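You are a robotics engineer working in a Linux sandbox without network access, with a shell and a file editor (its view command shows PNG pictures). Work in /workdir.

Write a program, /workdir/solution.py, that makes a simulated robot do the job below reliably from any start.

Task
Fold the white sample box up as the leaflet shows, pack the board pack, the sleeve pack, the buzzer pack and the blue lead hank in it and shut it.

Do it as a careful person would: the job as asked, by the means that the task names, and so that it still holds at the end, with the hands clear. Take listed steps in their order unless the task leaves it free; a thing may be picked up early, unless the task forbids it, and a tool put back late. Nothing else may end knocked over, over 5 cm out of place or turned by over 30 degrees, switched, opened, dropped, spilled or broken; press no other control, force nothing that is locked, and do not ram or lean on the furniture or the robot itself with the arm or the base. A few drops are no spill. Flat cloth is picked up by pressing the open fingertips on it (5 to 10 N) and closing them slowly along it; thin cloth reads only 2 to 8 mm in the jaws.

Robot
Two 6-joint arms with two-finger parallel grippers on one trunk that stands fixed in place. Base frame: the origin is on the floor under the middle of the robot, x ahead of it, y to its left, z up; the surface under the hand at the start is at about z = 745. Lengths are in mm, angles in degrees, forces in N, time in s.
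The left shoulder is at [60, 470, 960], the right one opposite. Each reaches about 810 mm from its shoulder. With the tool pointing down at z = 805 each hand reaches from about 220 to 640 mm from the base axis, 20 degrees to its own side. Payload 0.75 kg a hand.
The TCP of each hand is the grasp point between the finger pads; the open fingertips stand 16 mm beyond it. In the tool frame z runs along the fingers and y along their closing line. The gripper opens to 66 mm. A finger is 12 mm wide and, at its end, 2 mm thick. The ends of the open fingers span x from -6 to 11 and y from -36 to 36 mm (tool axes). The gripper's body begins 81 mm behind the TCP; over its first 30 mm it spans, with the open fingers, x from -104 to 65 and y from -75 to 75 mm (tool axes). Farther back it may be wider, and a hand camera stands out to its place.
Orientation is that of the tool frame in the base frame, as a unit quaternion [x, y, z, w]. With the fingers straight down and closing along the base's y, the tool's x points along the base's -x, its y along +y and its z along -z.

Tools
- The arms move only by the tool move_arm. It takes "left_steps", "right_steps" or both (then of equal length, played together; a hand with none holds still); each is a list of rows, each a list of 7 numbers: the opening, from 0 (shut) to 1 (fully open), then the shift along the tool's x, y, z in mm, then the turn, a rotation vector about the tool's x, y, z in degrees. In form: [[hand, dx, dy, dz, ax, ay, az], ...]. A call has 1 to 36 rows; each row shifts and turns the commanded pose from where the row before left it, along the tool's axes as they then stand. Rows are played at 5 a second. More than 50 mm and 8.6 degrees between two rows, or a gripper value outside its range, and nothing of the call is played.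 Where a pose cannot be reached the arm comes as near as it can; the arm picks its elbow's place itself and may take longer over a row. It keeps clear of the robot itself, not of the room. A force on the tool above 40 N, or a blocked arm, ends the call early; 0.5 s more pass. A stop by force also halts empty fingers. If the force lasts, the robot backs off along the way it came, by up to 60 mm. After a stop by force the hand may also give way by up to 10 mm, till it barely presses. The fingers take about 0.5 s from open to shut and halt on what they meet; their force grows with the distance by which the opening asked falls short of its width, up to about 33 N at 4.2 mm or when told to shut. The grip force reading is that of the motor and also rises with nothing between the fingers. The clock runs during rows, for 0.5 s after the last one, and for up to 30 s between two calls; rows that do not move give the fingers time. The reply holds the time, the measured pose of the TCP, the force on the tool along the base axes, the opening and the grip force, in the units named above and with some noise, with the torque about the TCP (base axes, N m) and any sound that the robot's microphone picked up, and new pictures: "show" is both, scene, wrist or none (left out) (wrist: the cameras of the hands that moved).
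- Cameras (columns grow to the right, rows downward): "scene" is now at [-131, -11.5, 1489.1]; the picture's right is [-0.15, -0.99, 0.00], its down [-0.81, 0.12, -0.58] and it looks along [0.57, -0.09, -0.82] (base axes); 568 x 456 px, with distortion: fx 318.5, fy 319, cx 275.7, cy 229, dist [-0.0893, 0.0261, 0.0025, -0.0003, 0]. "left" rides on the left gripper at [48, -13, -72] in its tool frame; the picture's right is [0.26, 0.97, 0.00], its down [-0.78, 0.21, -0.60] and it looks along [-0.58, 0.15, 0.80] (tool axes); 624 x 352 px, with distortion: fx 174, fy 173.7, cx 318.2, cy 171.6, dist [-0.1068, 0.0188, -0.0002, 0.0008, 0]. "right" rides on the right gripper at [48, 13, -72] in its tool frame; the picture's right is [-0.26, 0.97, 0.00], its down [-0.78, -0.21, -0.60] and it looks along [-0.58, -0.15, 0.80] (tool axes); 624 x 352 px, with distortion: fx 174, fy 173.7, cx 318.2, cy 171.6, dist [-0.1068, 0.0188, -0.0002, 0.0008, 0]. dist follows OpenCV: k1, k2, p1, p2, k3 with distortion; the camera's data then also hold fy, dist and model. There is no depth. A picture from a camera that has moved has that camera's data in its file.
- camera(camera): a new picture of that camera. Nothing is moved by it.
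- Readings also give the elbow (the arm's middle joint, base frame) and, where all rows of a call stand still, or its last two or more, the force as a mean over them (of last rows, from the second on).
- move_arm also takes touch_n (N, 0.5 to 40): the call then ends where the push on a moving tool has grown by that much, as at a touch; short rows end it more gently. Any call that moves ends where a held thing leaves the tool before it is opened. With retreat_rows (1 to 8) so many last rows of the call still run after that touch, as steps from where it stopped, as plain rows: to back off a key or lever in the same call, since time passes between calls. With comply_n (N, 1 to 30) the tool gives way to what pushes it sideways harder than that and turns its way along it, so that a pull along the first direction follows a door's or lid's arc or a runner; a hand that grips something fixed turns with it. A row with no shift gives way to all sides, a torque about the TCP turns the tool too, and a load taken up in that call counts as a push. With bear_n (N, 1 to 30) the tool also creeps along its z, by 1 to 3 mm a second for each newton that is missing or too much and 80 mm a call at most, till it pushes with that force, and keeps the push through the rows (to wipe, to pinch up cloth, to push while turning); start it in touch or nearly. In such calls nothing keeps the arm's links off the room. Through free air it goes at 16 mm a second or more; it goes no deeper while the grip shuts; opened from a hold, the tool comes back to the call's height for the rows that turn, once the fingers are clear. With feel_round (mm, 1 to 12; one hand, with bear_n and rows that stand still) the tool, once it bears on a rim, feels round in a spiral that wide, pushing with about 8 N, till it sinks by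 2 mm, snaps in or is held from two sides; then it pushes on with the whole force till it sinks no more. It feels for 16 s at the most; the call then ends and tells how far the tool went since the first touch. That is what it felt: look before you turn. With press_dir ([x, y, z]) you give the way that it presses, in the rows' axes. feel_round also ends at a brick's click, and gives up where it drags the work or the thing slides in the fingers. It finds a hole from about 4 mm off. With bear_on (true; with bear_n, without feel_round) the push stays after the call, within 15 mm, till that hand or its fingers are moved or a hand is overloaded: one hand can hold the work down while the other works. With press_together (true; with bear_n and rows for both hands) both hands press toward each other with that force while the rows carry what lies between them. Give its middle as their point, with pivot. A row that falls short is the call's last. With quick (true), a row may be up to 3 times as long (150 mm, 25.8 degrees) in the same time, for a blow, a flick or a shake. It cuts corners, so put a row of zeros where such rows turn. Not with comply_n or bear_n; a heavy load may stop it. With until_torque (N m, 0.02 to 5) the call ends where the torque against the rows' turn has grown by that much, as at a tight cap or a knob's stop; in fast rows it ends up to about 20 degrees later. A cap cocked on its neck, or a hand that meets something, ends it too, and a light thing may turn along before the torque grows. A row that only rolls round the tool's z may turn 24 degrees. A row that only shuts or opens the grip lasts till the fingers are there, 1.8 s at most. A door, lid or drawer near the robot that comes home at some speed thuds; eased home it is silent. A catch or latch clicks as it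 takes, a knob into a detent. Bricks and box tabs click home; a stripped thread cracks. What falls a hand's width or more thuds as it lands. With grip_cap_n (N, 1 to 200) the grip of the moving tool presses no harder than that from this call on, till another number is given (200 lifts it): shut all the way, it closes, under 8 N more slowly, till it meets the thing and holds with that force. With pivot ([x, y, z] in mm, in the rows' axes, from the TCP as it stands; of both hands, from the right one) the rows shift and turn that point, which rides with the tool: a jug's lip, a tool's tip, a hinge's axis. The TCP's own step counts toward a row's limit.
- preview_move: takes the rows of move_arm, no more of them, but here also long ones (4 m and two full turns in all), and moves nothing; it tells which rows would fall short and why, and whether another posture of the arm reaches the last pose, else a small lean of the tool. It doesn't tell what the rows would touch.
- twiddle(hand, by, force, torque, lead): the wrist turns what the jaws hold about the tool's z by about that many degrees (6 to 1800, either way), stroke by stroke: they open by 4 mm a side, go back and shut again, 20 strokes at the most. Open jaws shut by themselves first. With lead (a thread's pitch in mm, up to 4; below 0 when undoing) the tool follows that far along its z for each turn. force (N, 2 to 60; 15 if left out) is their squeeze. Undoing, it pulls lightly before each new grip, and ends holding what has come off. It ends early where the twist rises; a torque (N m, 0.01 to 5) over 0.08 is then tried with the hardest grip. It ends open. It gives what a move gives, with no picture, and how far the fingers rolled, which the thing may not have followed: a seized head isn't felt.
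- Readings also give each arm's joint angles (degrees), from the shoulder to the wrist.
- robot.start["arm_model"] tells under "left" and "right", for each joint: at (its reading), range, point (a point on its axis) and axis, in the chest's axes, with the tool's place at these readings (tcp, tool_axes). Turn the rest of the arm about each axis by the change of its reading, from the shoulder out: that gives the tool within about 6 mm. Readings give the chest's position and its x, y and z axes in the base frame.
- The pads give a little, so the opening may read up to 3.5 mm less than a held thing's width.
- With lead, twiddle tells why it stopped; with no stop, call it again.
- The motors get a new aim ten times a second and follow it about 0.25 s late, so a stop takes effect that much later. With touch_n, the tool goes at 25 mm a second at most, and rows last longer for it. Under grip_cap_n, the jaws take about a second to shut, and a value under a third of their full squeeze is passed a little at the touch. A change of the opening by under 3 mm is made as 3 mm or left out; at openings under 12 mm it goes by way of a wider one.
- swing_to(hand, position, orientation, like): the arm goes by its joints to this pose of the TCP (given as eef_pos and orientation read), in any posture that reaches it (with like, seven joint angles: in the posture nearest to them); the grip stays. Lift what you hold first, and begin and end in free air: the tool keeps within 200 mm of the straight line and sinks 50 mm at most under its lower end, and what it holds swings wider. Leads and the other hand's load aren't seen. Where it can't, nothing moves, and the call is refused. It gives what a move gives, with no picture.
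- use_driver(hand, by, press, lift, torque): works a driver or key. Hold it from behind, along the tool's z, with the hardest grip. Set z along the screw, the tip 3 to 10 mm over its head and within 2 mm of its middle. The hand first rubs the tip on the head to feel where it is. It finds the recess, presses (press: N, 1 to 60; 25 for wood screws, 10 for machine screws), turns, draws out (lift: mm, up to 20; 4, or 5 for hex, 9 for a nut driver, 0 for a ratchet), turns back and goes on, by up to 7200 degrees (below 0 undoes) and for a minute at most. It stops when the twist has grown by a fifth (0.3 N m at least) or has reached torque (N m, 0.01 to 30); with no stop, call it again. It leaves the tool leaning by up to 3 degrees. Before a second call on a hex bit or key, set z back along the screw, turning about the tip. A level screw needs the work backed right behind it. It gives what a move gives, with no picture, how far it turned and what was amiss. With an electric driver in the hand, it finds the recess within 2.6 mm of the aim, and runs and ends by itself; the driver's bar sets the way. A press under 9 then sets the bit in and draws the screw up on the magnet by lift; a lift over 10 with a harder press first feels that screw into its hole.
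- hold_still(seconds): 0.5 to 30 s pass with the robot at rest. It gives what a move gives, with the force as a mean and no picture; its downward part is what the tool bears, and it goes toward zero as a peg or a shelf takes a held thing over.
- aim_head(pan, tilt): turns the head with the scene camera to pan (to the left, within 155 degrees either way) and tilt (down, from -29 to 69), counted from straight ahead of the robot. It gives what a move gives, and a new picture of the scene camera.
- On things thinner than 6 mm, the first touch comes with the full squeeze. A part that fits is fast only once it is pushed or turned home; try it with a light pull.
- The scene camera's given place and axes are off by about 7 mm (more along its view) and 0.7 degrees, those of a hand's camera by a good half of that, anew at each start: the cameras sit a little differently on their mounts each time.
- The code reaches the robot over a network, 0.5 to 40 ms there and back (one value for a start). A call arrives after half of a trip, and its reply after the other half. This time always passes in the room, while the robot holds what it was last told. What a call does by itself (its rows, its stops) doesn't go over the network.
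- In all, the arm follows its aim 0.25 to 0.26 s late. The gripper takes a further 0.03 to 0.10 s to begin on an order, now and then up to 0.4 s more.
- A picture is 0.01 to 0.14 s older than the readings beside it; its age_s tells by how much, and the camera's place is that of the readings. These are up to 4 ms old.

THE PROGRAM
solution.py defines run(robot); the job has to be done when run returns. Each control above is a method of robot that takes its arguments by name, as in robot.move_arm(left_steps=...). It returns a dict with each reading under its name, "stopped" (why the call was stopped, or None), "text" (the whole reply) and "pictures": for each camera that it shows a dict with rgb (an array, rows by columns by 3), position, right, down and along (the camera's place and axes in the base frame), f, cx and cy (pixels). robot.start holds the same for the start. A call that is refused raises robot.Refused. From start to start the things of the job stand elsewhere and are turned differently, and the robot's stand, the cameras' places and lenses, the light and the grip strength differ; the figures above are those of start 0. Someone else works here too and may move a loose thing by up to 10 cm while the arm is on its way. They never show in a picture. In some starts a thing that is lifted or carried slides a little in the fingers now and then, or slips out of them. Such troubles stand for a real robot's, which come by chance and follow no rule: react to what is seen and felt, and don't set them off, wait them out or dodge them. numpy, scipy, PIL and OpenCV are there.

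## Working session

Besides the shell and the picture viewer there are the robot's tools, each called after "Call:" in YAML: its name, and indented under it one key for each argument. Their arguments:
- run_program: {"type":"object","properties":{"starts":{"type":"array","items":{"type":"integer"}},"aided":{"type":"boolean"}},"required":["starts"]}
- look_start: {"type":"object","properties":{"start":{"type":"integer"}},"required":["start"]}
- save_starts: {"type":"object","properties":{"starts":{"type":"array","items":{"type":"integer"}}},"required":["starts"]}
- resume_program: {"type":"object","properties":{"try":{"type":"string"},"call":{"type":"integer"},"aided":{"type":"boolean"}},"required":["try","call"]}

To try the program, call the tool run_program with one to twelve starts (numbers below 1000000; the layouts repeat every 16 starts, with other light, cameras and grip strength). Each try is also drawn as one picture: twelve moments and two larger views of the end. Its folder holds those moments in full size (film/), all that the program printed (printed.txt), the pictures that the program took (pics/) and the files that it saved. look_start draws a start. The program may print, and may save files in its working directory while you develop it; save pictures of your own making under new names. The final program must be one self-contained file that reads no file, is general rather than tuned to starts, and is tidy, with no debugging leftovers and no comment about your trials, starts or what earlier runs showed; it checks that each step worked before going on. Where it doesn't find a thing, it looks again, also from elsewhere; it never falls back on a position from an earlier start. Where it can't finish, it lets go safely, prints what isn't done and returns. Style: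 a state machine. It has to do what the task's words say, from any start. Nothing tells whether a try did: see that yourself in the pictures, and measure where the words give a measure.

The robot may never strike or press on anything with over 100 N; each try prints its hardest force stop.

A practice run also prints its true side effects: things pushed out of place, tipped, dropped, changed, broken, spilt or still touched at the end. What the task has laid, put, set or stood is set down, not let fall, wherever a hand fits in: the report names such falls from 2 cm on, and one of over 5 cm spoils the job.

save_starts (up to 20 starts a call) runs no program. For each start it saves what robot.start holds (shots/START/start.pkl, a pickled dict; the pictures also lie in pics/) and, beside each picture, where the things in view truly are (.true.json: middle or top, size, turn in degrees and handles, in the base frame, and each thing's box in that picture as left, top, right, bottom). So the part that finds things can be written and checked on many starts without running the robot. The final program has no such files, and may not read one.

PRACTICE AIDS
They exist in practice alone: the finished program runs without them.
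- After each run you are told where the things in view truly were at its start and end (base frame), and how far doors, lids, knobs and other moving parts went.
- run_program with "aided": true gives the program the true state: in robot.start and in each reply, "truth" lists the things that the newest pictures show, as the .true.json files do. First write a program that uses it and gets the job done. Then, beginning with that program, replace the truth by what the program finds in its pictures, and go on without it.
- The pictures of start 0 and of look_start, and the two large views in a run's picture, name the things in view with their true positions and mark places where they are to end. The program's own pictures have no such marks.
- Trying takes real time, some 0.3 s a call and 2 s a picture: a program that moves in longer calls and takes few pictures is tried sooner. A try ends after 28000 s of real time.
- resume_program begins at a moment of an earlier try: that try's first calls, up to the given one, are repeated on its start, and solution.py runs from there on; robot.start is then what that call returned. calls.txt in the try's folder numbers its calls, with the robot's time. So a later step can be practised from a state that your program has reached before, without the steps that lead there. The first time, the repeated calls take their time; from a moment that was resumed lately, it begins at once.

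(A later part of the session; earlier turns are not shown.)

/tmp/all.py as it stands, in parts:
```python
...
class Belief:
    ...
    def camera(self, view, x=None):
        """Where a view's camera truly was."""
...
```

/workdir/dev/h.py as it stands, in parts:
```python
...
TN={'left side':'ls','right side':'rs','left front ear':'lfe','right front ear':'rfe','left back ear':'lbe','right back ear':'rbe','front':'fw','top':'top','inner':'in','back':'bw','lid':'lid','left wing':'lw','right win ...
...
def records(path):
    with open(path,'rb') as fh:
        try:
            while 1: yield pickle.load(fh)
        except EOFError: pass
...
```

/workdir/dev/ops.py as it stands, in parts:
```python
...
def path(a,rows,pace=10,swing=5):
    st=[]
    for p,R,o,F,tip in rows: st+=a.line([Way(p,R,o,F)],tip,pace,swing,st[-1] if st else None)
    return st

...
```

```bash
cd /workdir && grep -n "== " runs/081_start9000/log.txt; sed -n '/== wings/,$p' runs/081_start9000/log.txt | grep -v "pick\|grasp\|hover\|set_down" | cut -c1-210
```

```text
4:== calibrate: call 3 t=5
21:== clear: call 28 t=67
64:== sides: call 60 t=128
116:== square: call 114 t=236
134:== ears: call 134 t=312
164:== front: call 168 t=444
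180:== roll: call 183 t=474
197:== lock: call 200 t=505
209:== back: call 211 t=523
227:== wings: call 230 t=576
250:== flap: call 255 t=657
260:== seat: call 265 t=675
274:== fill: call 281 t=702
325:== shut: call 328 t=779
341:== inspect: call 345 t=841
345:== finished: call 349 t=858
== wings: call 230 t=576
[231] carry:945 r [ -1.5 -70.2  21.9] lag [-1.3  0.5 -0.4] o 8.4 F 22 ls=90 rs=90 fw=90 top=79 bw=35 lid?=29 flap=-1
[232] fold_wing:1579 SEE scene (222, 4) [365.7  29.8  17.4] err [-0.7 -0.6  0.2] fw=90/90 top=79/79 bw=38/35 lid=26/29 rs=90/90 rbe=87/88 rfe=87/90 rw=0/0 ls=89/90 lbe=86/86 lfe=86/90
[233] fold_wing:1581 l [129.5 155.7 219.7] lag [ 0.6 -1.8  1.2] o 65.7 F 8 ls=90 rs=90 fw=90 top=79 bw=35 lid?=29 flap=-1
[234] tipped:1344 r [  1.1 -80.2  21.6] lag [-1.1  0.6  0.5] o 8.4 F 22 ls=90 rs=90 fw=90 top=79 bw?=35 lid=29 flap=-1
[235] fold_wing:1583 l [113.7 142.7 175.9] lag [-0.7 -1.7 -0.3] o 65.7 F 7 ls=90 rs=90 fw=90 top=79 bw?=35 lid=29 flap=-1
[236] fold_wing:1585 l [112.9 143.1 172.9] lag [ 0.1 -2.   2.7] o 1.9 F 8 ls=90 rs=90 fw=90 top=78 bw?=35 lid=29 flap=-1
[237] fold_wing:1586 l [ 57.8 131.1 179.5] lag [-3.9 -2.4 -0.3] o 2.7 F 16 ls=90 rs=90 fw=90 top=78 bw=40 lid=22 flap=-15 rw=147
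[239] fold_wing:1588 l [ 83.3 112.2 183.7] lag [-1.3 -0.8  0.4] o 1.9 F 18 ls=90 rs=90 fw=90 top=78 bw?=40 lid=27 flap=-4 rw=89
[240] release:1329 l [ 83.5 107.5 236.3] lag [-1.5  0.1  2.7] o 30.0 F 12 ls=90 rs=90 fw=90 top=78 bw?=40 lid=27 flap=-4 rw=88
[241] tipped:1350 r [  1.  -76.3  22.7] lag [-1.   0.6 -1.2] o 8.4 F 19 ls=90 rs=90 fw=90 top=78 bw=38 lid?=27 flap=-4 rw=88
[242] fold_wing:1590 SEE scene (213, 0) [367.3  29.5  16.7] err [-1.1 -2.5 -0. ] fw=90/90 top=79/78 bw=39/38 lid=25/27 flap=0/-4 rs=89/90 rbe=87/88 rfe=87/90 rw=91/88 ls=88/90 lbe=87/86 lfe=86/90
[243] carry:945 r [ -5.7 -75.3  22. ] lag [-1.4  0.1 -0.5] o 8.4 F 20 ls=90 rs=90 fw=90 top=78 bw?=38 lid=27 flap=-4 rw=88
[244] fold_wing:1579 SEE scene (173, 4) [388.4  31.5  -4.2] err [-0.6 -2.   0.2] fw=90/90 top=79/78 bw=40/38 lid=25/27 flap=0/-4 rs=90/90 rbe=87/88 rfe=87/90 rw=88/88 ls=89/90 lbe=87/86 lfe=86/90 lw=0/0
[245] fold_wing:1581 l [-129.7  152.7  221. ] lag [-0.4  0.7 -1.5] o 65.7 F 8 ls=90 rs=90 fw=90 top=78 bw=38 lid?=27 flap=-4 rw?=88
[246] tipped:1344 r [  1.  -79.6  21.6] lag [-1.   0.3  0.4] o 8.4 F 21 ls=90 rs=90 fw=90 top=78 bw?=38 lid=27 flap=-4 rw?=88
[247] fold_wing:1583 l [-113.1  140.7  175. ] lag [ 0.1 -0.2 -0.7] o 65.7 F 8 ls=90 rs=90 fw=90 top=78 bw?=38 lid=27 flap=-4 rw?=88
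[248] fold_wing:1585 l [-112.5  141.5  173. ] lag [-0.5 -1.   1.3] o 1.9 F 3 ls=90 rs=90 fw=90 top=78 bw?=38 lid=27 flap=-4 rw?=88
[249] fold_wing:1586 l [-54.3 127.  177.3] lag [0.4 1.1 0.5] o 2.7 F 13 ls=90 rs=90 fw=90 top=77 bw?=38 lid=20 flap=-15 lw=147 rw=88
[251] fold_wing:1588 l [-80.4 111.2 182.3] lag [-1.6 -0.3  0.5] o 1.9 F 17 ls=90 rs=90 fw=90 top=77 bw?=38 lid=28 flap=-4 lw=89 rw?=88
[252] release:1329 l [-81.2 107.1 236.6] lag [-0.8  0.   1. ] o 30.0 F 8 ls=90 rs=90 fw=90 top=77 bw?=38 lid=28 flap=-4 lw=88 rw?=88
[253] tipped:1350 r [  1.1 -75.   22.6] lag [-1.1 -0.7 -1.1] o 8.4 F 20 ls=90 rs=90 fw=90 top=77 bw=39 lid?=28 flap=-4 lw=88 rw?=88
[254] fold_wing:1590 SEE scene (180, 1) [391.4  32.8  -4.6] err [ 0.8 -1.2  0. ] fw=90/90 top=79/77 bw=41/39 lid=24/28 flap=0/-4 rs=90/90 rbe=87/88 rfe=87/90 rw=87/88 ls=89/90 lbe=87/86 lfe=86/90 lw=89/88
== flap: call 255 t=657
[256] carry:945 r [ -3.3 -79.9  21.8] lag [-1.7 -0.4 -0.3] o 8.4 F 23 ls=90 rs=90 fw=90 top=77 bw=39 lid?=28 flap=-4 lw=88 rw?=88
[257] flap:1607 SEE scene (180, 1) [388.5  29.7  -4.6] err [ 0.1 -1.5  0.3] fw=90/90 top=79/77 bw=41/39 lid=25/28 flap=-3/-4 rs=89/90 rbe=87/88 rfe=87/90 rw=87/88 ls=89/90 lbe=87/86 lfe=86/90 lw=87/88
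[258] flap:1611 l [  1.1 210.8 230.9] lag [-1.1  0.1  0.9] o 65.7 F 7 ls=90 rs=90 fw=90 top=77 bw=39 lid=28 flap=-4 lw?=88 rw?=88
[259] flap:1612 l [  0.6 189.  186.5] lag [-0.6 -1.1  0.9] o 65.7 F 6 ls=90 rs=90 fw=90 top=77 bw?=39 lid=28 flap=-4 lw=88 rw=88
[260] flap:1614 l [  0.5 188.5 184.4] lag [-0.5 -0.6  3. ] o 1.9 F 6 ls=90 rs=90 fw=90 top=77 bw?=39 lid=28 flap=-3 lw=88 rw=88
[261] flap:1616 l [  0.3 223.5 121.1] lag [-0.3 -0.3  0.6] o 1.9 F 18 ls=90 rs=90 fw=90 top=77 bw=13 lid=28 flap=109 lw=88 rw=88
[262] flap:1616 l [ -0.5 169.1 185.6] lag [ 0.5 -0.3  1.3] o 1.9 F 2 ls=90 rs=90 fw=90 top=77 bw?=13 lid=30 flap=54 lw=88 rw=88
[263] release:1329 l [  0.8 140.  232.7] lag [-0.8  0.7  1.6] o 30.0 F 25 ls=90 rs=90 fw=90 top=77 bw?=13 lid=30 flap=54 lw=88 rw=88
[264] flap:1620 SEE scene (167, 1) [387.3  30.5  -4.3] err [ 0.6 -0.1  0.7] fw=90/90 top=79/77 bw=38/13 lid=23/30 flap=53/54 rs=89/90 rbe=87/88 rfe=87/90 rw=87/88 ls=88/90 lbe=87/86 lfe=86/90 lw=88/88
== seat: call 265 t=675
[266] bring:1333 SEE scene (172, 1) [387.   30.1  -4.4] err [ 0.3 -0.6  0.5] fw=90/90 top=79/77 bw=38/13 lid=23/30 flap=53/54 rs=89/90 rbe=88/88 rfe=87/90 rw=87/88 ls=89/90 lbe=87/86 lfe=86/90 lw=88/88
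[267] carry:945 r [   0.  -116.5   21.5] lag [-1.1 -1.2  0. ] o 8.4 F 19 ls=90 rs=90 fw=90 top=77 bw?=13 lid=30 flap=54 lw?=88 rw=88
[268] bring:1337 SEE scene (173, 3) [379.3  -9.3  -1. ] err [-0.9 -1.3  0.5] fw=90/90 top=79/77 bw=36/13 lid=27/30 flap=53/54 rs=89/90 rbe=87/88 rfe=87/90 rw=88/88 ls=89/90 lbe=87/86 lfe=86/90 lw=88/88
[269] release:1329 r [-11.7 -80.   72.4] lag [-0.2  1.9  3. ] o 30.4 F 9 ls=90 rs=90 fw=90 top=76 bw?=13 lid=30 flap=54 lw=88 rw=88
[270] park:831 l [-96.5 437.9 214.6] lag [-0.1 -0.1  0.5] o 65.7 F 7 ls=90 rs=90 fw=90 top=76 bw=33 lid=30 flap?=54 lw=88 rw?=88
[271] seat:1630 r [  1.5 -26.3  80. ] lag [-1.5  1.3  0. ] o 44.5 F 24 ls=90 rs=90 fw=90 top=76 bw=33 lid=30 flap?=54 lw?=88 rw=88
[272] seat:1630 SEE right (58, 4) [378.7 -11.   -0.2] err [-1.3 -2.8  1. ] fw=90/90 top=79/76 bw=36/33 lid=27/30 flap=53/54 rs=89/90 rbe=87/88 rfe=87/90 rw=88/88 ls=89/90 lbe=87/86 lfe=86/90 lw=88/88
[273] seat:1632 r [ -1.  -69.5  64.9] lag [ 1.  -0.5  1.1] o 14.4 F 23 ls=90 rs=90 fw=90 top=76 bw=33 lid=30 flap?=54 lw?=88 rw?=88
[274] seat:1634 r [  0.4 -69.8  54.8] lag [-0.4 -0.2 -0.8] o 14.4 F 20 ls=90 rs=90 fw=90 top=78 bw=33 lid=30 flap?=54 lw?=88 rw?=88
[276] seat:1637 r [  1.  -70.5  63.9] lag [-1.   0.5  2.1] o 14.4 F 9 ls=90 rs=90 fw=90 top=83 bw=31 lid=29 flap?=54 lw?=88 rw?=88
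[277] seat:1634 r [  1.2 -71.6  53.4] lag [-1.2  1.6  0.6] o 14.4 F 32 ls=90 rs=90 fw=89 top=89 bw=31 lid=29 flap?=54 lw?=88 rw?=88
[279] seat:1637 r [  1.7 -70.8  64. ] lag [-1.7  0.8  2. ] o 14.4 F 8 ls=90 rs=90 fw=89 top=91 bw=30 lid=28 flap?=54 lw?=88 rw?=88
[280] seat:1640 r [  2.3 -70.3  88.2] lag [-2.3  0.3  1.8] o 14.4 F 8 ls=90 rs=90 fw=89 top=91 bw=30 lid?=28 flap?=54 lw?=88 rw=88
== fill: call 281 t=702
[282] bring:1333 SEE scene (210, 5) [378.3 -12.9  -0.7] err [-0.5 -0.7  0.6] fw=90/89 top=89/91 bw=33/30 lid=25/28 flap=53/54 rs=89/90 rbe=88/88 rfe=87/90 rw=87/88 ls=88/90 lbe=87/86 lfe=86/90 lw=87/88
[283] park:831 l [-92.5 440.9 215.7] lag [-1.4  0.8 -0.5] o 65.7 F 7 ls=90 rs=90 fw=89 top=91 bw=30 lid?=28 flap?=54 lw?=88 rw=88
    board  on_table 0.42 at [ 444.  -300.5] 0 err [-4.  -1.5] 1 tilt 0 z 755.0
[290] stow:1667 SEE right (68, 15) [380.3 -14.7  -1. ] err [ 1.5 -2.5  0.4] fw=90/89 top=89/91 bw=33/30 lid=25/28 flap=53/54 rs=89/90 rbe=88/88 rfe=87/90 rw=87/88 ls=88/90 lbe=87/86 lfe=86/90 lw=87/88
[294] find_inside:968 SEE right (81, 1) [381.2 -14.1  -1.1] err [ 1.4 -2.1  0.3] fw=90/89 top=89/91 bw=33/30 lid=25/28 flap=53/54 rs=89/90 rbe=88/88 rfe=87/90 rw=87/88 ls=88/90 lbe=87/86 lfe=86/90 lw=87/88
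    board  in_box 0.67 at [411.2  18.9] 0 err [-1.8 -2.1] 1 tilt 0 z 758.0
    sleeve on_table 0.44 at [ 386.5 -185.5] 36 err [-2.5 -2.5] 2 tilt 0 z 754.0
[301] stow:1667 SEE right (109, 14) [382.9 -14.5  -0.9] err [ 3.  -2.5  0.5] fw=90/89 top=89/91 bw=32/30 lid=26/28 flap=53/54 rs=90/90 rbe=88/88 rfe=87/90 rw=87/88 ls=88/90 lbe=87/86 lfe=86/90 lw=87/88
[305] find_inside:968 SEE right (125, 9) [382.4 -14.1  -0.9] err [ 2.6 -2.1  0.5] fw=90/89 top=89/91 bw=33/30 lid=26/28 flap=53/54 rs=90/90 rfe=87/90 rw=87/88 ls=88/90 lbe=87/85 lfe=86/90 lw=87/88
    sleeve in_box 0.71 at [343.4  17.4] 176 err [-0.6 -1.6] -2 tilt 0 z 757.0
    buzzer on_table 0.68 at [ 349.  -301.5] 0 err [-3.  -3.5] 1 tilt 0 z 754.0
[312] stow:1667 SEE right (56, 12) [379.8 -13.8  -0.5] err [ 0.  -1.8  0.9] fw=90/89 top=89/91 bw=31/30 lid=27/28 flap=53/54 rs=90/90 rfe=87/90 rw=87/88 ls=88/90 lbe=87/85 lfe=86/90 lw=87/88
[316] find_inside:968 SEE right (58, 2) [380.1 -13.8  -0.5] err [ 0.3 -1.8  0.9] fw=90/89 top=89/91 bw=31/30 lid=27/28 flap=53/54 rs=90/90 rfe=87/90 rw=87/88 ls=88/90 lbe=87/85 lfe=86/90 lw=87/88
    buzzer in_box 0.66 at [419.1 -39.3] 0 err [-0.9 -2.3] 1 tilt 0 z 757.0
    blue l on_table 0.53 at [ 540. -197.] 63 err [-3. -5.] 1 tilt 0 z 755.0
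[323] stow:1667 SEE right (88, 3) [380.3 -13.3  -0.8] err [ 0.5 -1.3  0.6] fw=90/89 top=89/91 bw=31/30 lid=27/28 flap=53/54 rs=90/90 rfe=87/90 rw=87/88 ls=88/90 lbe=87/85 lfe=86/90 lw=87/88
[327] find_inside:968 SEE right (96, 2) [380.5 -13.2  -0.9] err [ 0.5 -1.2  0.5] fw=90/89 top=89/91 bw=31/30 lid=27/28 flap=53/54 rs=90/90 rbe=86/88 rfe=87/90 rw=87/88 ls=88/90 lbe=87/85 lfe=86/90 lw=87/88
    blue l in_box 0.45 at [350.5 -37.2] 0 err [-1.5 -2.2] 2 tilt 0 z 758.0
== shut: call 328 t=779
[329] bring:1333 SEE scene (167, 2) [379.9 -13.5  -0.7] err [-0.1 -1.5  0.7] fw=90/89 top=89/91 bw=32/30 lid=25/28 flap=53/54 rs=90/90 rbe=86/88 rfe=87/90 rw=87/88 ls=88/90 lbe=87/85 lfe=86/90 lw=88/88
[330] shut:1720 r [  -1.6 -110.2   71.5] lag [1.6 0.2 3.5] o 0.0 F 17 ls=90 rs=90 fw=89 top=91 bw=30 lid?=28 flap=54 lw?=88 rw?=88
[331] shut:1720 SEE right (75, 1) [374.1 -17.1  -0.9] err [-5.9 -5.1  0.5] fw=90/89 top=89/91 bw=31/30 lid=25/28 flap=53/54 rs=90/90 rbe=86/88 rfe=87/90 rw=87/88 ls=88/90 lbe=87/85 lfe=86/90 lw=88/88
[332] shut:1721 r [ -0.6 -81.5  39.5] lag [ 0.6 -0.5 -1.5] o 0.0 F 13 ls=90 rs=90 fw=89 top=91 bw=30 lid?=28 flap?=54 lw=88 rw?=88
[333] shut:1722 SEE scene (204, 3) [378.1 -14.3  -0.9] err [-1.9 -2.3  0.5] fw=90/89 top=89/91 bw=32/30 lid=24/28 flap=53/54 rs=90/90 rbe=86/88 rfe=87/90 rw=87/88 ls=88/90 lbe=87/85 lfe=86/90 lw=88/88
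[334] shut:1725 l [ -1.1 287.6  70.6] lag [ 1.1 -0.7  0.6] o 65.7 F 12 ls=90 rs=90 fw=89 top=91 bw?=30 lid=28 flap=54 lw=88 rw=88
[335] shut:1726 l [ -0.7 170.4  38.9] lag [ 0.7 -0.9  1.8] o 65.7 F 12 ls?=90 rs?=90 fw=89 top=91 bw=30 lid=28 flap?=54 lw=88 rw=88
[336] shut:1727 l [-1.6 55.2 51.3] lag [1.6 0.  3.6] o 66.1 F 14 ls?=90 rs?=90 fw=89 top=91 bw=90 lid=70 flap=54 lw=88 rw?=88
[337] shut:1731 r [ -1.6 -71.8  98.5] lag [1.6 1.3 2. ] o 65.7 F 20 ls?=90 rs?=90 fw=89 top=91 bw=90 lid=71 flap=52 lw=88 rw?=88
[338] shut:1733 l [ 0.8 78.4 44.1] lag [-0.8 -1.4  1.9] o 0.0 F 14 ls?=90 rs?=90 fw=89 top=91 bw=88 lid=68 flap=52 lw=88 rw?=88
[339] shut:1735 r [ -0.1 -45.   92.9] lag [0.1 0.  0.6] o 41.8 F 16 ls?=90 rs?=90 fw=89 top=91 bw=88 lid=69 flap=111 lw=88 rw?=88
[340] shut:1738 r [ -1.8 -48.   72.5] lag [ 1.8 -2.  -1. ] o 41.8 F 8 ls?=90 rs?=90 fw=89 top=91 bw=87 lid=78 flap=111 lw=88 rw?=88
[341] shut:1739 r [ -0.8 -65.   56.3] lag [ 0.8 -0.   0.7] o 46.4 F 20 ls?=90 rs?=90 fw=89 top=91 bw=88 lid=93 flap=87 lw=88 rw?=88
[343] shut:1742 l [  0.6 139.1  69.6] lag [-0.6  0.9  0.4] o 0.0 F 16 ls=90 rs?=90 fw=89 top=91 bw=88 lid=94 flap=86 lw=88 rw?=88
[344] shut:1743 r [ -1.2 -99.5 119.9] lag [ 1.2 -0.5  0.1] o 46.4 F 21 ls?=90 rs?=90 fw=89 top=91 bw=88 lid=94 flap=85 lw=88 rw?=88
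== inspect: call 345 t=841
[346] park:831 l [-94.5 443.2 216.5] lag [-0.2 -0.2 -1.3] o 65.7 F 12 ls?=90 rs?=90 fw=89 top=91 bw=88 lid?=94 flap=85 lw?=88 rw?=88
[346] park:831 r [ -82.3 -416.   215.3] lag [ 0.4 -1.  -0.2] o 66.1 F 13 ls?=90 rs?=90 fw=89 top=91 bw=88 lid?=94 flap=85 lw?=88 rw?=88
[348] inspect:1751 SEE scene (146, 26) [376.6 -17.6  -1.7] err [-3.4  1.1 -0.3] fw=90/89 top=89/91 bw=90/88 lid=90/94 flap=88/85 rs=90/90 rbe=86/90 rfe=87/90 rw=87/88 ls=88/90 lbe=87/90 lfe=86/90 lw=88/88
== finished: call 349 t=858
```

```bash
cd /workdir && python3 - <<'E'
import cv2,numpy as np
d='runs/080_start9000/pics/'
L=['251_scene','264_scene','276_scene','337_scene','341_scene','351_scene','352_scene','356_scene','367_scene']
T=[]
for n in L:
    im=cv2.imread(d+n+'.png')
    c=im[110:330,120:400]
    c=cv2.resize(c,None,fx=2,fy=2,interpolation=cv2.INTER_CUBIC); cv2.putText(c,n,(5,20),0,.7,(0,0,255),2); T.append(c)
cv2.imwrite('/tmp/o.png',np.vstack([np.hstack(T[i:i+3]) for i in (0,3,6)]))
E
grep -n camera runs/080_start9000/calls.txt | wc -l; ls runs/080_start9000/pics/*.png | wc -l;  sed -n 330,460p runs/080_start9000/calls.txt | cut -c1-150 | grep -v "s move_arm$\|camera$"
```

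```text
86
99
345 856.4 s hold_still
349 874.5 s hold_still
350 875.5 s aim_head
372 920.0 s aim_head
386 977.6 s hold_still
390 995.9 s hold_still
391 996.9 s aim_head
412 1065.7 s hold_still
416 1083.7 s hold_still
417 1084.7 s aim_head
```

View /tmp/o.png

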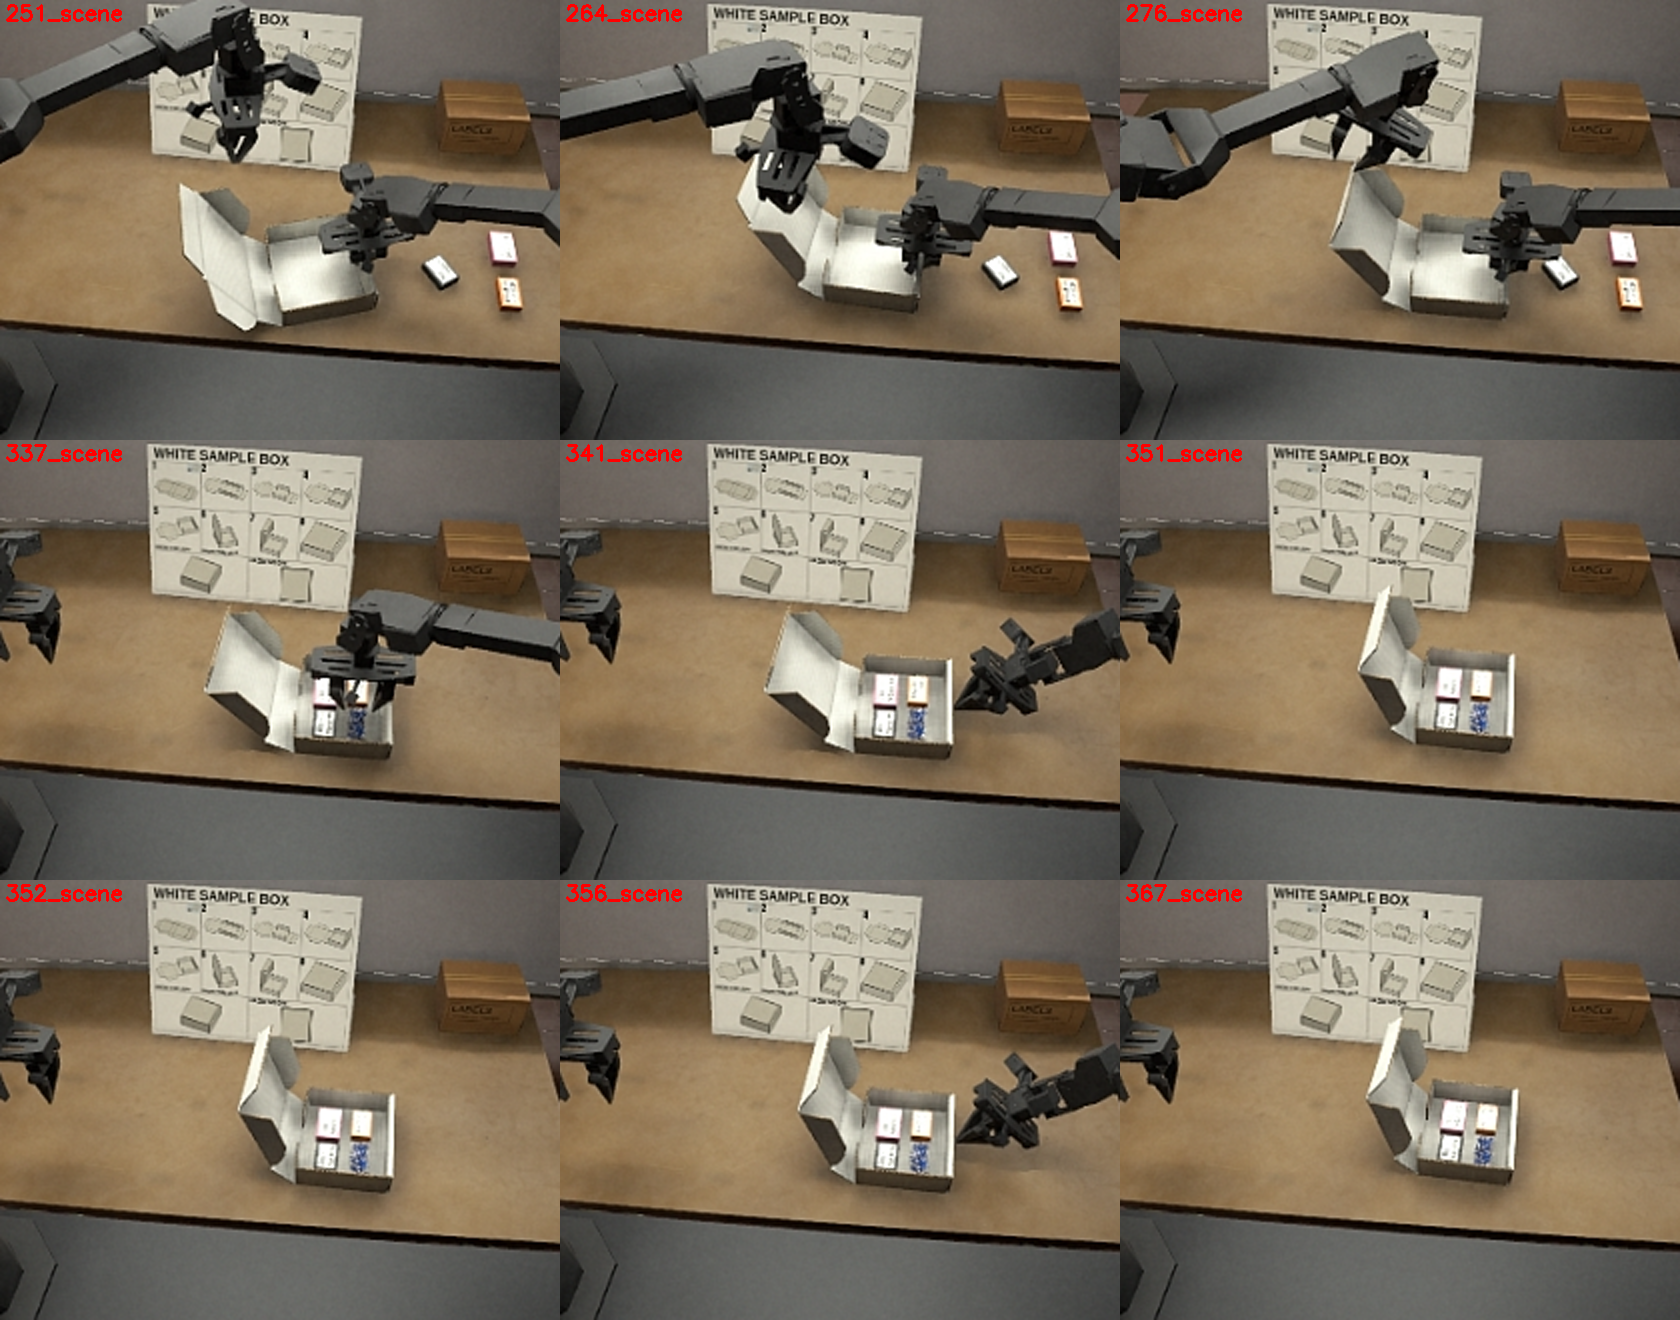

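```bash
cd /workdir && sed -n 196,232p runs/080_start9000/calls.txt | cut -c1-100 | tr '\n' ';'; cat > solution.py <<'E'
def run(robot):
    def show(tag,r):
        print(tag,r['time'],[(t['name'][-14:],round(t['now'],1)) for t in r.get('truth',[]) if 'now' in t])
    show('start',robot.start)
    for c in ('scene','left','right'): show(c,robot.camera(camera=c))
E
```

```text
196 515.5 s move_arm;197 520.0 s hold_still;198 522.1 s move_arm;199 524.4 s move_arm;200 524.4 s camera;201 526.9 s move_arm;202 526.9 s camera;203 529.1 s move_arm;204 531.0 s move_arm;205 532.1 s move_arm;206 534.2 s move_arm;207 539.2 s move_arm;208 554.7 s hold_still;209 558.6 s move_arm;210 560.9 s move_arm;211 562.8 s move_arm;212 562.8 s camera;213 565.5 s move_arm;214 565.5 s camera;215 570.2 s move_arm;216 572.1 s move_arm;217 573.2 s move_arm;218 575.3 s move_arm;219 580.3 s move_arm;220 595.8 s hold_still;221 599.7 s move_arm;222 602.0 s move_arm;223 603.9 s move_arm;224 603.9 s camera;225 605.1 s move_arm;226 605.1 s camera;227 609.3 s move_arm;228 610.4 s move_arm;229 612.7 s move_arm;230 616.7 s move_arm;231 619.0 s move_arm;232 621.5 s move_arm;
```

Call:
resume_program:
  try: "080_start9000"
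  call: 297
  aided: true

```text
start 9000: the program crashed; ended at 726 s after 1 calls; force stops 0; side effects: none; picture: runs/082_start9000/film.png
truly, at the start (base frame, mm): white sample box middle [457.0, 167.0, 746.0], turned -14.0 degrees; board pack middle [540.0, -96.0, 755.0], turned 174.0 degrees; white sample box inside top [458.0, 168.0, 748.0], turned -14.0 degrees; sleeve pack middle [389.0, -183.0, 754.0], turned -146.0 degrees; buzzer pack middle [385.0, -70.0, 754.0], turned 26.0 degrees; blue lead hank middle [543.0, -192.0, 755.0], turned 62.0 degrees; white sample box left front ear middle [323.0, 93.0, 746.0], turned to -0.0 degrees (shut 90.0, open 0.0); white sample box left side middle [348.0, 194.0, 746.0], turned to 0.0 degrees (shut 90.0, open 0.0); white sample box front wall middle [431.0, 65.0, 746.0], turned to -0.0 degrees (shut 90.0, open 0.0); white sample box wall top middle [424.0, 37.0, 746.0], turned to -0.0 degrees (shut 90.0, open 0.0); white sample box inner wall middle [417.0, 10.0, 746.0], turned to -0.0 degrees (shut 90.0, open 0.0); white sample box left back ear middle [375.0, 295.0, 746.0], turned to 0.0 degrees (shut 90.0, open 0.0); white sample box back wall middle [483.0, 268.0, 746.0], turned to -0.0 degrees (shut 90.0, open 0.0); white sample box right front ear middle [540.0, 37.0, 746.0], turned to -0.0 degrees (shut 90.0, open 0.0); white sample box right side middle [566.0, 139.0, 746.0], turned to 0.0 degrees (shut 90.0, open 0.0); white sample box left lid wing middle [410.0, 393.0, 746.0], turned to 0.0 degrees (shut 90.0, open 0.0)
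truly, at the end (base frame, mm): white sample box middle [379.0, -13.0, 746.0], turned -1.0 degrees; board pack middle [412.0, 20.0, 758.0], turned -180.0 degrees; white sample box inside top [379.0, -11.0, 748.0], turned -1.0 degrees; sleeve pack middle [343.0, 18.0, 757.0], turned 179.0 degrees; buzzer pack middle [418.0, -37.0, 757.0], turned 0.0 degrees; blue lead hank middle [348.0, -38.0, 758.0], turned 0.0 degrees; white sample box wall top middle [378.0, -89.0, 797.0], turned to 91.2 degrees (shut 90.0, open 0.0); white sample box front wall middle [378.0, -92.0, 772.0], turned to 89.5 degrees (shut 90.0, open 0.0); white sample box inner wall middle [378.0, -85.0, 772.0], turned to 88.0 degrees (shut 90.0, open 0.0); white sample box right front ear middle [435.0, -89.0, 772.0], turned to 89.6 degrees (shut 90.0, open 0.0); white sample box left front ear middle [321.0, -88.0, 772.0], turned to 89.6 degrees (shut 90.0, open 0.0); white sample box right side middle [465.0, -13.0, 772.0], turned to 90.6 degrees (shut 90.0, open 0.0); white sample box left side middle [292.0, -12.0, 772.0], turned to 89.5 degrees (shut 90.0, open 0.0); white sample box right back ear middle [437.0, 64.0, 772.0], turned to 87.6 degrees (shut 90.0, open 0.0); white sample box left back ear middle [321.0, 66.0, 772.0], turned to 85.2 degrees (shut 90.0, open 0.0); white sample box back wall middle [380.0, 88.0, 760.0], turned to 30.9 degrees (shut 90.0, open 0.0)
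truly, parts that move: white sample box left front ear turns from 90 (shut) to 0 (open) degrees: -0 at the start, -57.2 to 142.1 on the way, 89.6 at the end; white sample box left side turns from 90 (shut) to 0 (open) degrees: 0 at the start, 0 to 154.3 on the way, 89.5 at the end; white sample box front wall turns from 90 (shut) to 0 (open) degrees: -0 at the start, -2.3 to 90 on the way, 89.5 at the end; white sample box wall top turns from 90 (shut) to 0 (open) degrees: -0 at the start, -0.2 to 91.2 on the way, 91.2 at the end; white sample box inner wall turns from 90 (shut) to 0 (open) degrees: -0 at the start, -0 to 110.1 on the way, 88 at the end; white sample box left back ear turns from 90 (shut) to 0 (open) degrees: 0 at the start, -57.2 to 143.3 on the way, 85.2 at the end; white sample box back wall turns from 90 (shut) to 0 (open) degrees: -0 at the start, -1.2 to 34.5 on the way, 30.9 at the end; white sample box right front ear turns from 90 (shut) to 0 (open) degrees: -0 at the start, -48.9 to 148 on the way, 89.6 at the end
start 726.2 [('e box wall top', 91.2), ('box front wall', 89.5), ('box inner wall', 88.0), ('ight front ear', 89.6), ('left front ear', 89.6), ('box right side', 90.6), (' box left side', 89.5), ('right back ear', 87.6), (' left back ear', 85.2), (' box back wall', 30.9)]
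Traceback (most recent call last):
  File "solution.py", line 5, in run
    for c in ('scene','left','right'): show(c,robot.camera(camera=c))
                                       ~~~~^^^^^^^^^^^^^^^^^^^^^^^^^^
  File "solution.py", line 3, in show
    print(tag,r['time'],[(t['name'][-14:],round(t['now'],1)) for t in r.get('truth',[]) if 'now' in t])
              ~^^^^^^^^
KeyError: 'time'
```

```bash
cd /workdir && cat > solution.py <<'E'
def run(robot):
    def show(tag,r):
        print(tag,[(t['name'][17:],round(t['now'],1)) for t in r.get('truth',[]) if 'now' in t])
    show('start',robot.start)
    for c in ('scene','left','right'): show(c,robot.camera(camera=c))
E
```

```text
(no output)
```

Call:
resume_program:
  try: "080_start9000"
  call: 297
  aided: true

```text
start 9000: the program ran to its end; ended at 726 s after 3 calls; force stops 0; side effects: none; picture: runs/083_start9000/film.png
truly, at the start (base frame, mm): white sample box middle [457.0, 167.0, 746.0], turned -14.0 degrees; board pack middle [540.0, -96.0, 755.0], turned 174.0 degrees; white sample box inside top [458.0, 168.0, 748.0], turned -14.0 degrees; sleeve pack middle [389.0, -183.0, 754.0], turned -146.0 degrees; buzzer pack middle [385.0, -70.0, 754.0], turned 26.0 degrees; blue lead hank middle [543.0, -192.0, 755.0], turned 62.0 degrees; white sample box left front ear middle [323.0, 93.0, 746.0], turned to -0.0 degrees (shut 90.0, open 0.0); white sample box left side middle [348.0, 194.0, 746.0], turned to 0.0 degrees (shut 90.0, open 0.0); white sample box front wall middle [431.0, 65.0, 746.0], turned to -0.0 degrees (shut 90.0, open 0.0); white sample box wall top middle [424.0, 37.0, 746.0], turned to -0.0 degrees (shut 90.0, open 0.0); white sample box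 inner wall middle [417.0, 10.0, 746.0], turned to -0.0 degrees (shut 90.0, open 0.0); white sample box left back ear middle [375.0, 295.0, 746.0], turned to 0.0 degrees (shut 90.0, open 0.0); white sample box back wall middle [483.0, 268.0, 746.0], turned to -0.0 degrees (shut 90.0, open 0.0); white sample box right front ear middle [540.0, 37.0, 746.0], turned to -0.0 degrees (shut 90.0, open 0.0); white sample box right side middle [566.0, 139.0, 746.0], turned to 0.0 degrees (shut 90.0, open 0.0); white sample box left lid wing middle [410.0, 393.0, 746.0], turned to 0.0 degrees (shut 90.0, open 0.0)
truly, at the end (base frame, mm): white sample box middle [379.0, -13.0, 746.0], turned -1.0 degrees; board pack middle [412.0, 20.0, 758.0], turned -180.0 degrees; white sample box inside top [379.0, -11.0, 748.0], turned -1.0 degrees; sleeve pack middle [343.0, 18.0, 757.0], turned 179.0 degrees; buzzer pack middle [418.0, -37.0, 757.0], turned 0.0 degrees; blue lead hank middle [348.0, -38.0, 758.0], turned 0.0 degrees; white sample box wall top middle [378.0, -89.0, 797.0], turned to 91.2 degrees (shut 90.0, open 0.0); white sample box front wall middle [378.0, -92.0, 772.0], turned to 89.5 degrees (shut 90.0, open 0.0); white sample box inner wall middle [378.0, -85.0, 772.0], turned to 88.0 degrees (shut 90.0, open 0.0); white sample box right side middle [465.0, -13.0, 772.0], turned to 90.6 degrees (shut 90.0, open 0.0); white sample box left side middle [292.0, -12.0, 772.0], turned to 89.5 degrees (shut 90.0, open 0.0); white sample box right back ear middle [437.0, 64.0, 772.0], turned to 87.6 degrees (shut 90.0, open 0.0); white sample box left back ear middle [321.0, 66.0, 772.0], turned to 85.2 degrees (shut 90.0, open 0.0); white sample box back wall middle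 [380.0, 88.0, 760.0], turned to 30.9 degrees (shut 90.0, open 0.0); white sample box lid flap middle [380.0, 184.0, 916.0], turned to 53.5 degrees (shut 90.0, open 0.0); white sample box right lid wing middle [463.0, 136.0, 848.0], turned to 86.3 degrees (shut 90.0, open 0.0)
truly, parts that move: white sample box left front ear turns from 90 (shut) to 0 (open) degrees: -0 at the start, -0 to -0 on the way, -0 at the end; white sample box left side turns from 90 (shut) to 0 (open) degrees: 0 at the start, 0 to 89.5 on the way, 89.5 at the end; white sample box front wall turns from 90 (shut) to 0 (open) degrees: -0 at the start, -0 to 89.5 on the way, 89.5 at the end; white sample box wall top turns from 90 (shut) to 0 (open) degrees: -0 at the start, -0 to 91.2 on the way, 91.2 at the end; white sample box inner wall turns from 90 (shut) to 0 (open) degrees: -0 at the start, -0 to 88 on the way, 88 at the end; white sample box left back ear turns from 90 (shut) to 0 (open) degrees: 0 at the start, 0 to 85.2 on the way, 85.2 at the end; white sample box back wall turns from 90 (shut) to 0 (open) degrees: -0 at the start, -0 to 30.9 on the way, 30.9 at the end; white sample box right front ear turns from 90 (shut) to 0 (open) degrees: -0 at the start, -0 to -0 on the way, -0 at the end
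start [('wall top', 91.2), ('front wall', 89.5), ('inner wall', 88.0), ('right side', 90.6), ('left side', 89.5), ('right back ear', 87.6), ('left back ear', 85.2), ('back wall', 30.9), ('lid flap', 53.5), ('right lid wing', 86.3)]
scene [('wall top', 91.2), ('front wall', 89.5), ('inner wall', 88.0), ('right side', 90.6), ('left side', 89.5), ('right back ear', 87.6), ('left back ear', 85.2), ('back wall', 30.9), ('lid flap', 53.5), ('right lid wing', 86.3)]
left [('wall top', 91.2), ('front wall', 89.5), ('inner wall', 88.0), ('right side', 90.6), ('left side', 89.5), ('right back ear', 87.6), ('left back ear', 85.2), ('back wall', 30.9), ('lid flap', 53.5), ('right lid wing', 86.3)]
right [('wall top', 91.2), ('front wall', 89.5), ('inner wall', 88.0), ('right side', 90.6), ('left side', 89.5), ('right back ear', 87.6), ('left back ear', 85.2), ('back wall', 30.9), ('lid flap', 53.5), ('right lid wing', 86.3)]
```

```bash
cd /workdir && grep -n "CARD\b *=" src/a_base.py; grep -n "wing\|'right side'\|side" src/b_model.py | head -20; python3 - <<'E'
import sys; sys.path.insert(0,'dev')
from h import *
for d in sorted(glob.glob('runs/0[5-8]*')):
    f=d+'/ck2.pkl'
    if not os.path.exists(f): continue
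    for st in records(f):
        if st['state']=='shut':
            T=st['truth']; print(d[5:],' '.join(f"{TN[k]}={T[k]['now']:.1f}" for k in ('left side','right side','left wing','right wing','left back ear','right back ear') if k in T)); break
E
```

```text
15:    The blank's origin is the middle of its floor, its x points to the right side, its y to the lid.
27:    side = np.array([(86.5, -75.8), (138, -75.8), (138, 75.8), (86.5, 75.8)])
28:    wing = np.array([(82, 136.3), (91, 138.3), (99, 143.4), (107, 152), (116, 165.5), (125, 183), (125, 254.8),
31:        panels[name + ' side'] = ('floor', (86.5 * s, 0), -s * EY, (side * [s, 1])[::s])
34:            panels[f'{name} {end} ear'] = (name + ' side', (0, 75.8 * e), e * EX, (ear * [s, e])[::s * e])
35:        panels[name + ' wing'] = ('lid', (82 * s, 0), -s * EY, (wing * [s, 1])[::s])
300:        """The outline points at which a view should show lit card beside the table or a shaded wall."""
343:        inside, outside = c[:, :-14], c[:, 14:]
344:        browner = (tint(outside) < np.minimum(0.3, tint(inside) - 0.15)) & (outside[..., 1] > 0.12)
345:        greyer = contour.shade[:, None] & (outside[..., 1] > 0.65) & (outside[..., 1] < 0.8 * inside[..., 1])
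346:        fits = (browner | greyer) & (tint(inside) > 0.1) & (inside[..., 1] > 0.6)
374:            inside, outside = (view.colours(contour.uv + steps * contour.normal) for steps in (-2, 3))
375:            bad = (is_table(inside) | is_card(outside)) & ~contour.shade
391:            inside = self.fill((outlines @ rz(angle)[:2, :2].T / cell + half)[:, ::-1], (2 * half + 1,) * 2)
393:            score = correlate(white, 2.0 * inside - cv2.dilate(inside, band) - 0.8 * cv2.erode(inside, band))
051_start2 ls=89.6 rs=89.9 lw=88.6 rw=87.9 lbe=85.6 rbe=87.0
054_start0 ls=89.8 rs=89.8 lw=89.2 rw=87.4 lbe=85.5 rbe=87.6
054_start1 ls=89.6 rs=89.7 lw=88.5 rw=87.1 lbe=85.6 rbe=87.3
054_start7 ls=90.0 rs=89.9 lw=88.6 rw=87.5 lbe=86.0 rbe=87.7
054_start8 ls=89.2 rs=89.9 lw=88.3 rw=88.9 lbe=85.7 rbe=86.8
055_start10 ls=89.6 rs=89.9 lw=88.4 rw=86.6 lbe=83.7 rbe=87.6
055_start11 ls=89.8 rs=89.9 lw=88.9 rw=87.4 lbe=85.0 rbe=88.2
055_start13 ls=89.2 rs=89.7 lw=87.2 rw=86.6 lbe=83.9 rbe=87.7
055_start14 ls=89.8 rs=89.8 lw=87.0 rw=87.3 lbe=85.3 rbe=87.7
055_start15 ls=89.9 rs=89.9 lw=87.6 rw=88.7 lbe=85.8 rbe=87.7
055_start19 ls=90.1 rs=90.0 lw=88.0 rw=88.1 lbe=85.5 rbe=87.7
055_start2 ls=89.9 rs=90.0 lw=88.6 rw=88.9 lbe=86.8 rbe=87.3
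055_start20 ls=89.8 rs=90.0 lw=88.0 rw=86.6 lbe=85.0 rbe=87.7
055_start21 ls=89.5 rs=89.7 lw=88.1 rw=88.4 lbe=83.4 rbe=87.6
055_start22 ls=89.5 rs=89.8 lw=88.2 rw=86.5 lbe=84.9 rbe=87.6
055_start9 ls=89.5 rs=90.0 lw=88.8 rw=86.1 lbe=85.8 rbe=87.5
058_start16 ls=89.5 rs=90.0 lw=88.2 rw=87.5 lbe=85.3 rbe=88.0
058_start17 ls=89.8 rs=89.3 lw=88.5 rw=88.1 lbe=85.8 rbe=87.4
058_start23 ls=89.9 rs=88.8 lw=87.7 rw=88.3 lbe=85.5 rbe=82.9
058_start24 ls=89.7 rs=89.9 lw=88.5 rw=87.6 lbe=85.6 rbe=87.7
058_start26 ls=90.0 rs=89.9 lw=88.8 rw=86.8 lbe=85.0 rbe=87.6
058_start35 ls=89.7 rs=88.7 lw=85.9 rw=88.2 lbe=83.8 rbe=87.4
058_start36 ls=89.5 rs=89.8 lw=88.1 rw=88.1 lbe=84.8 rbe=87.5
058_start37 ls=89.9 rs=89.8 lw=88.8 rw=87.9 lbe=85.4 rbe=88.0
058_start38 ls=89.0 rs=89.7 lw=88.4 rw=87.7 lbe=84.6 rbe=87.2
059_start18 ls=90.1 rs=89.8 lw=88.7 rw=89.0 lbe=86.1 rbe=87.3
059_start25 ls=89.6 rs=90.0 lw=88.1 rw=86.8 lbe=85.8 rbe=85.6
059_start28 ls=89.7 rs=89.7 lw=88.4 rw=88.3 lbe=84.8 rbe=87.6
059_start30 ls=89.5 rs=89.7 lw=89.8 rw=87.9 lbe=84.1 rbe=87.8
059_start39 ls=89.8 rs=89.9 lw=88.5 rw=87.6 lbe=85.3 rbe=87.5
066_start100 ls=89.7 rs=90.1 lw=88.2 rw=87.8 lbe=85.0 rbe=87.7
066_start101 ls=89.9 rs=89.9 lw=88.8 rw=87.5 lbe=85.0 rbe=87.6
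066_start102 ls=89.4 rs=90.2 lw=88.0 rw=88.4 lbe=86.2 rbe=87.8
066_start103 ls=89.8 rs=90.3 lw=88.1 rw=88.8 lbe=86.6 rbe=87.3
066_start104 ls=89.5 rs=90.5 lw=88.1 rw=87.8 lbe=84.9 rbe=87.8
066_start105 ls=89.1 rs=90.2 lw=88.4 rw=87.2 lbe=85.6 rbe=87.2
066_start106 ls=90.0 rs=90.1 lw=88.9 rw=87.6 lbe=85.3 rbe=87.6
066_start107 ls=89.7 rs=89.5 lw=89.1 rw=88.5 lbe=85.6 rbe=87.3
066_start108 ls=89.8 rs=89.1 lw=89.3 rw=85.9 lbe=85.1 rbe=88.3
066_start109 ls=89.7 rs=89.9 lw=85.6 rw=87.6 lbe=86.2 rbe=87.7
066_start110 ls=89.4 rs=90.4 lw=85.7 rw=87.3 lbe=83.9 rbe=88.1
066_start111 ls=89.7 rs=90.2 lw=87.6 rw=89.4 lbe=85.3 rbe=87.7
067_start112 ls=89.7 rs=89.8 lw=88.6 rw=88.1 lbe=84.3 rbe=86.3
067_start113 ls=89.8 rs=90.0 lw=88.7 rw=86.8 lbe=86.0 rbe=85.5
067_start114 ls=89.8 rs=89.8 lw=89.0 rw=85.6 lbe=85.1 rbe=85.2
067_start115 ls=89.7 rs=89.7 lw=86.6 rw=88.4 lbe=83.6 rbe=87.9
067_start124 ls=89.8 rs=89.6 lw=88.5 rw=86.7 lbe=84.9 rbe=87.6
067_start125 ls=89.8 rs=90.0 lw=87.9 rw=86.9 lbe=84.9 rbe=87.8
067_start126 ls=89.9 rs=89.8 lw=86.4 rw=87.8 lbe=86.1 rbe=84.6
067_start131 ls=90.0 rs=89.6 lw=87.8 rw=88.3 lbe=85.4 rbe=87.5
067_start135 ls=89.5 rs=89.7 lw=87.3 rw=88.3 lbe=83.0 rbe=83.8
067_start139 ls=89.6 rs=89.8 lw=88.8 rw=85.0 lbe=84.9 rbe=86.6
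067_start140 ls=90.1 rs=89.8 lw=89.2 rw=86.1 lbe=85.6 rbe=88.1
067_start146 ls=89.9 rs=89.8 lw=88.0 rw=87.7 lbe=86.0 rbe=87.0
078_start160 ls=89.7 rs=89.9 lw=87.9 rw=87.2 lbe=84.1 rbe=87.7
078_start161 ls=89.4 rs=90.1 lw=88.4 rw=88.5 lbe=84.4 rbe=87.5
078_start162 ls=89.8 rs=90.0 lw=88.5 rw=88.4 lbe=84.5 rbe=87.7
078_start164 ls=89.4 rs=90.1 lw=88.0 rw=87.6 lbe=84.7 rbe=87.8
078_start165 ls=89.5 rs=90.0 lw=88.3 rw=87.7 lbe=83.8 rbe=87.7
078_start166 ls=89.5 rs=90.1 lw=88.1 rw=86.8 lbe=84.7 rbe=87.6
078_start167 ls=89.7 rs=90.0 lw=87.9 rw=87.5 lbe=85.6 rbe=87.9
078_start168 ls=89.7 rs=90.0 lw=89.0 rw=88.0 lbe=85.1 rbe=87.6
079_start165 ls=89.6 rs=90.0 lw=88.3 rw=87.7 lbe=85.3 rbe=87.7
081_start9000 ls=89.6 rs=89.7 lw=88.3 rw=88.4 lbe=84.7 rbe=87.8
```

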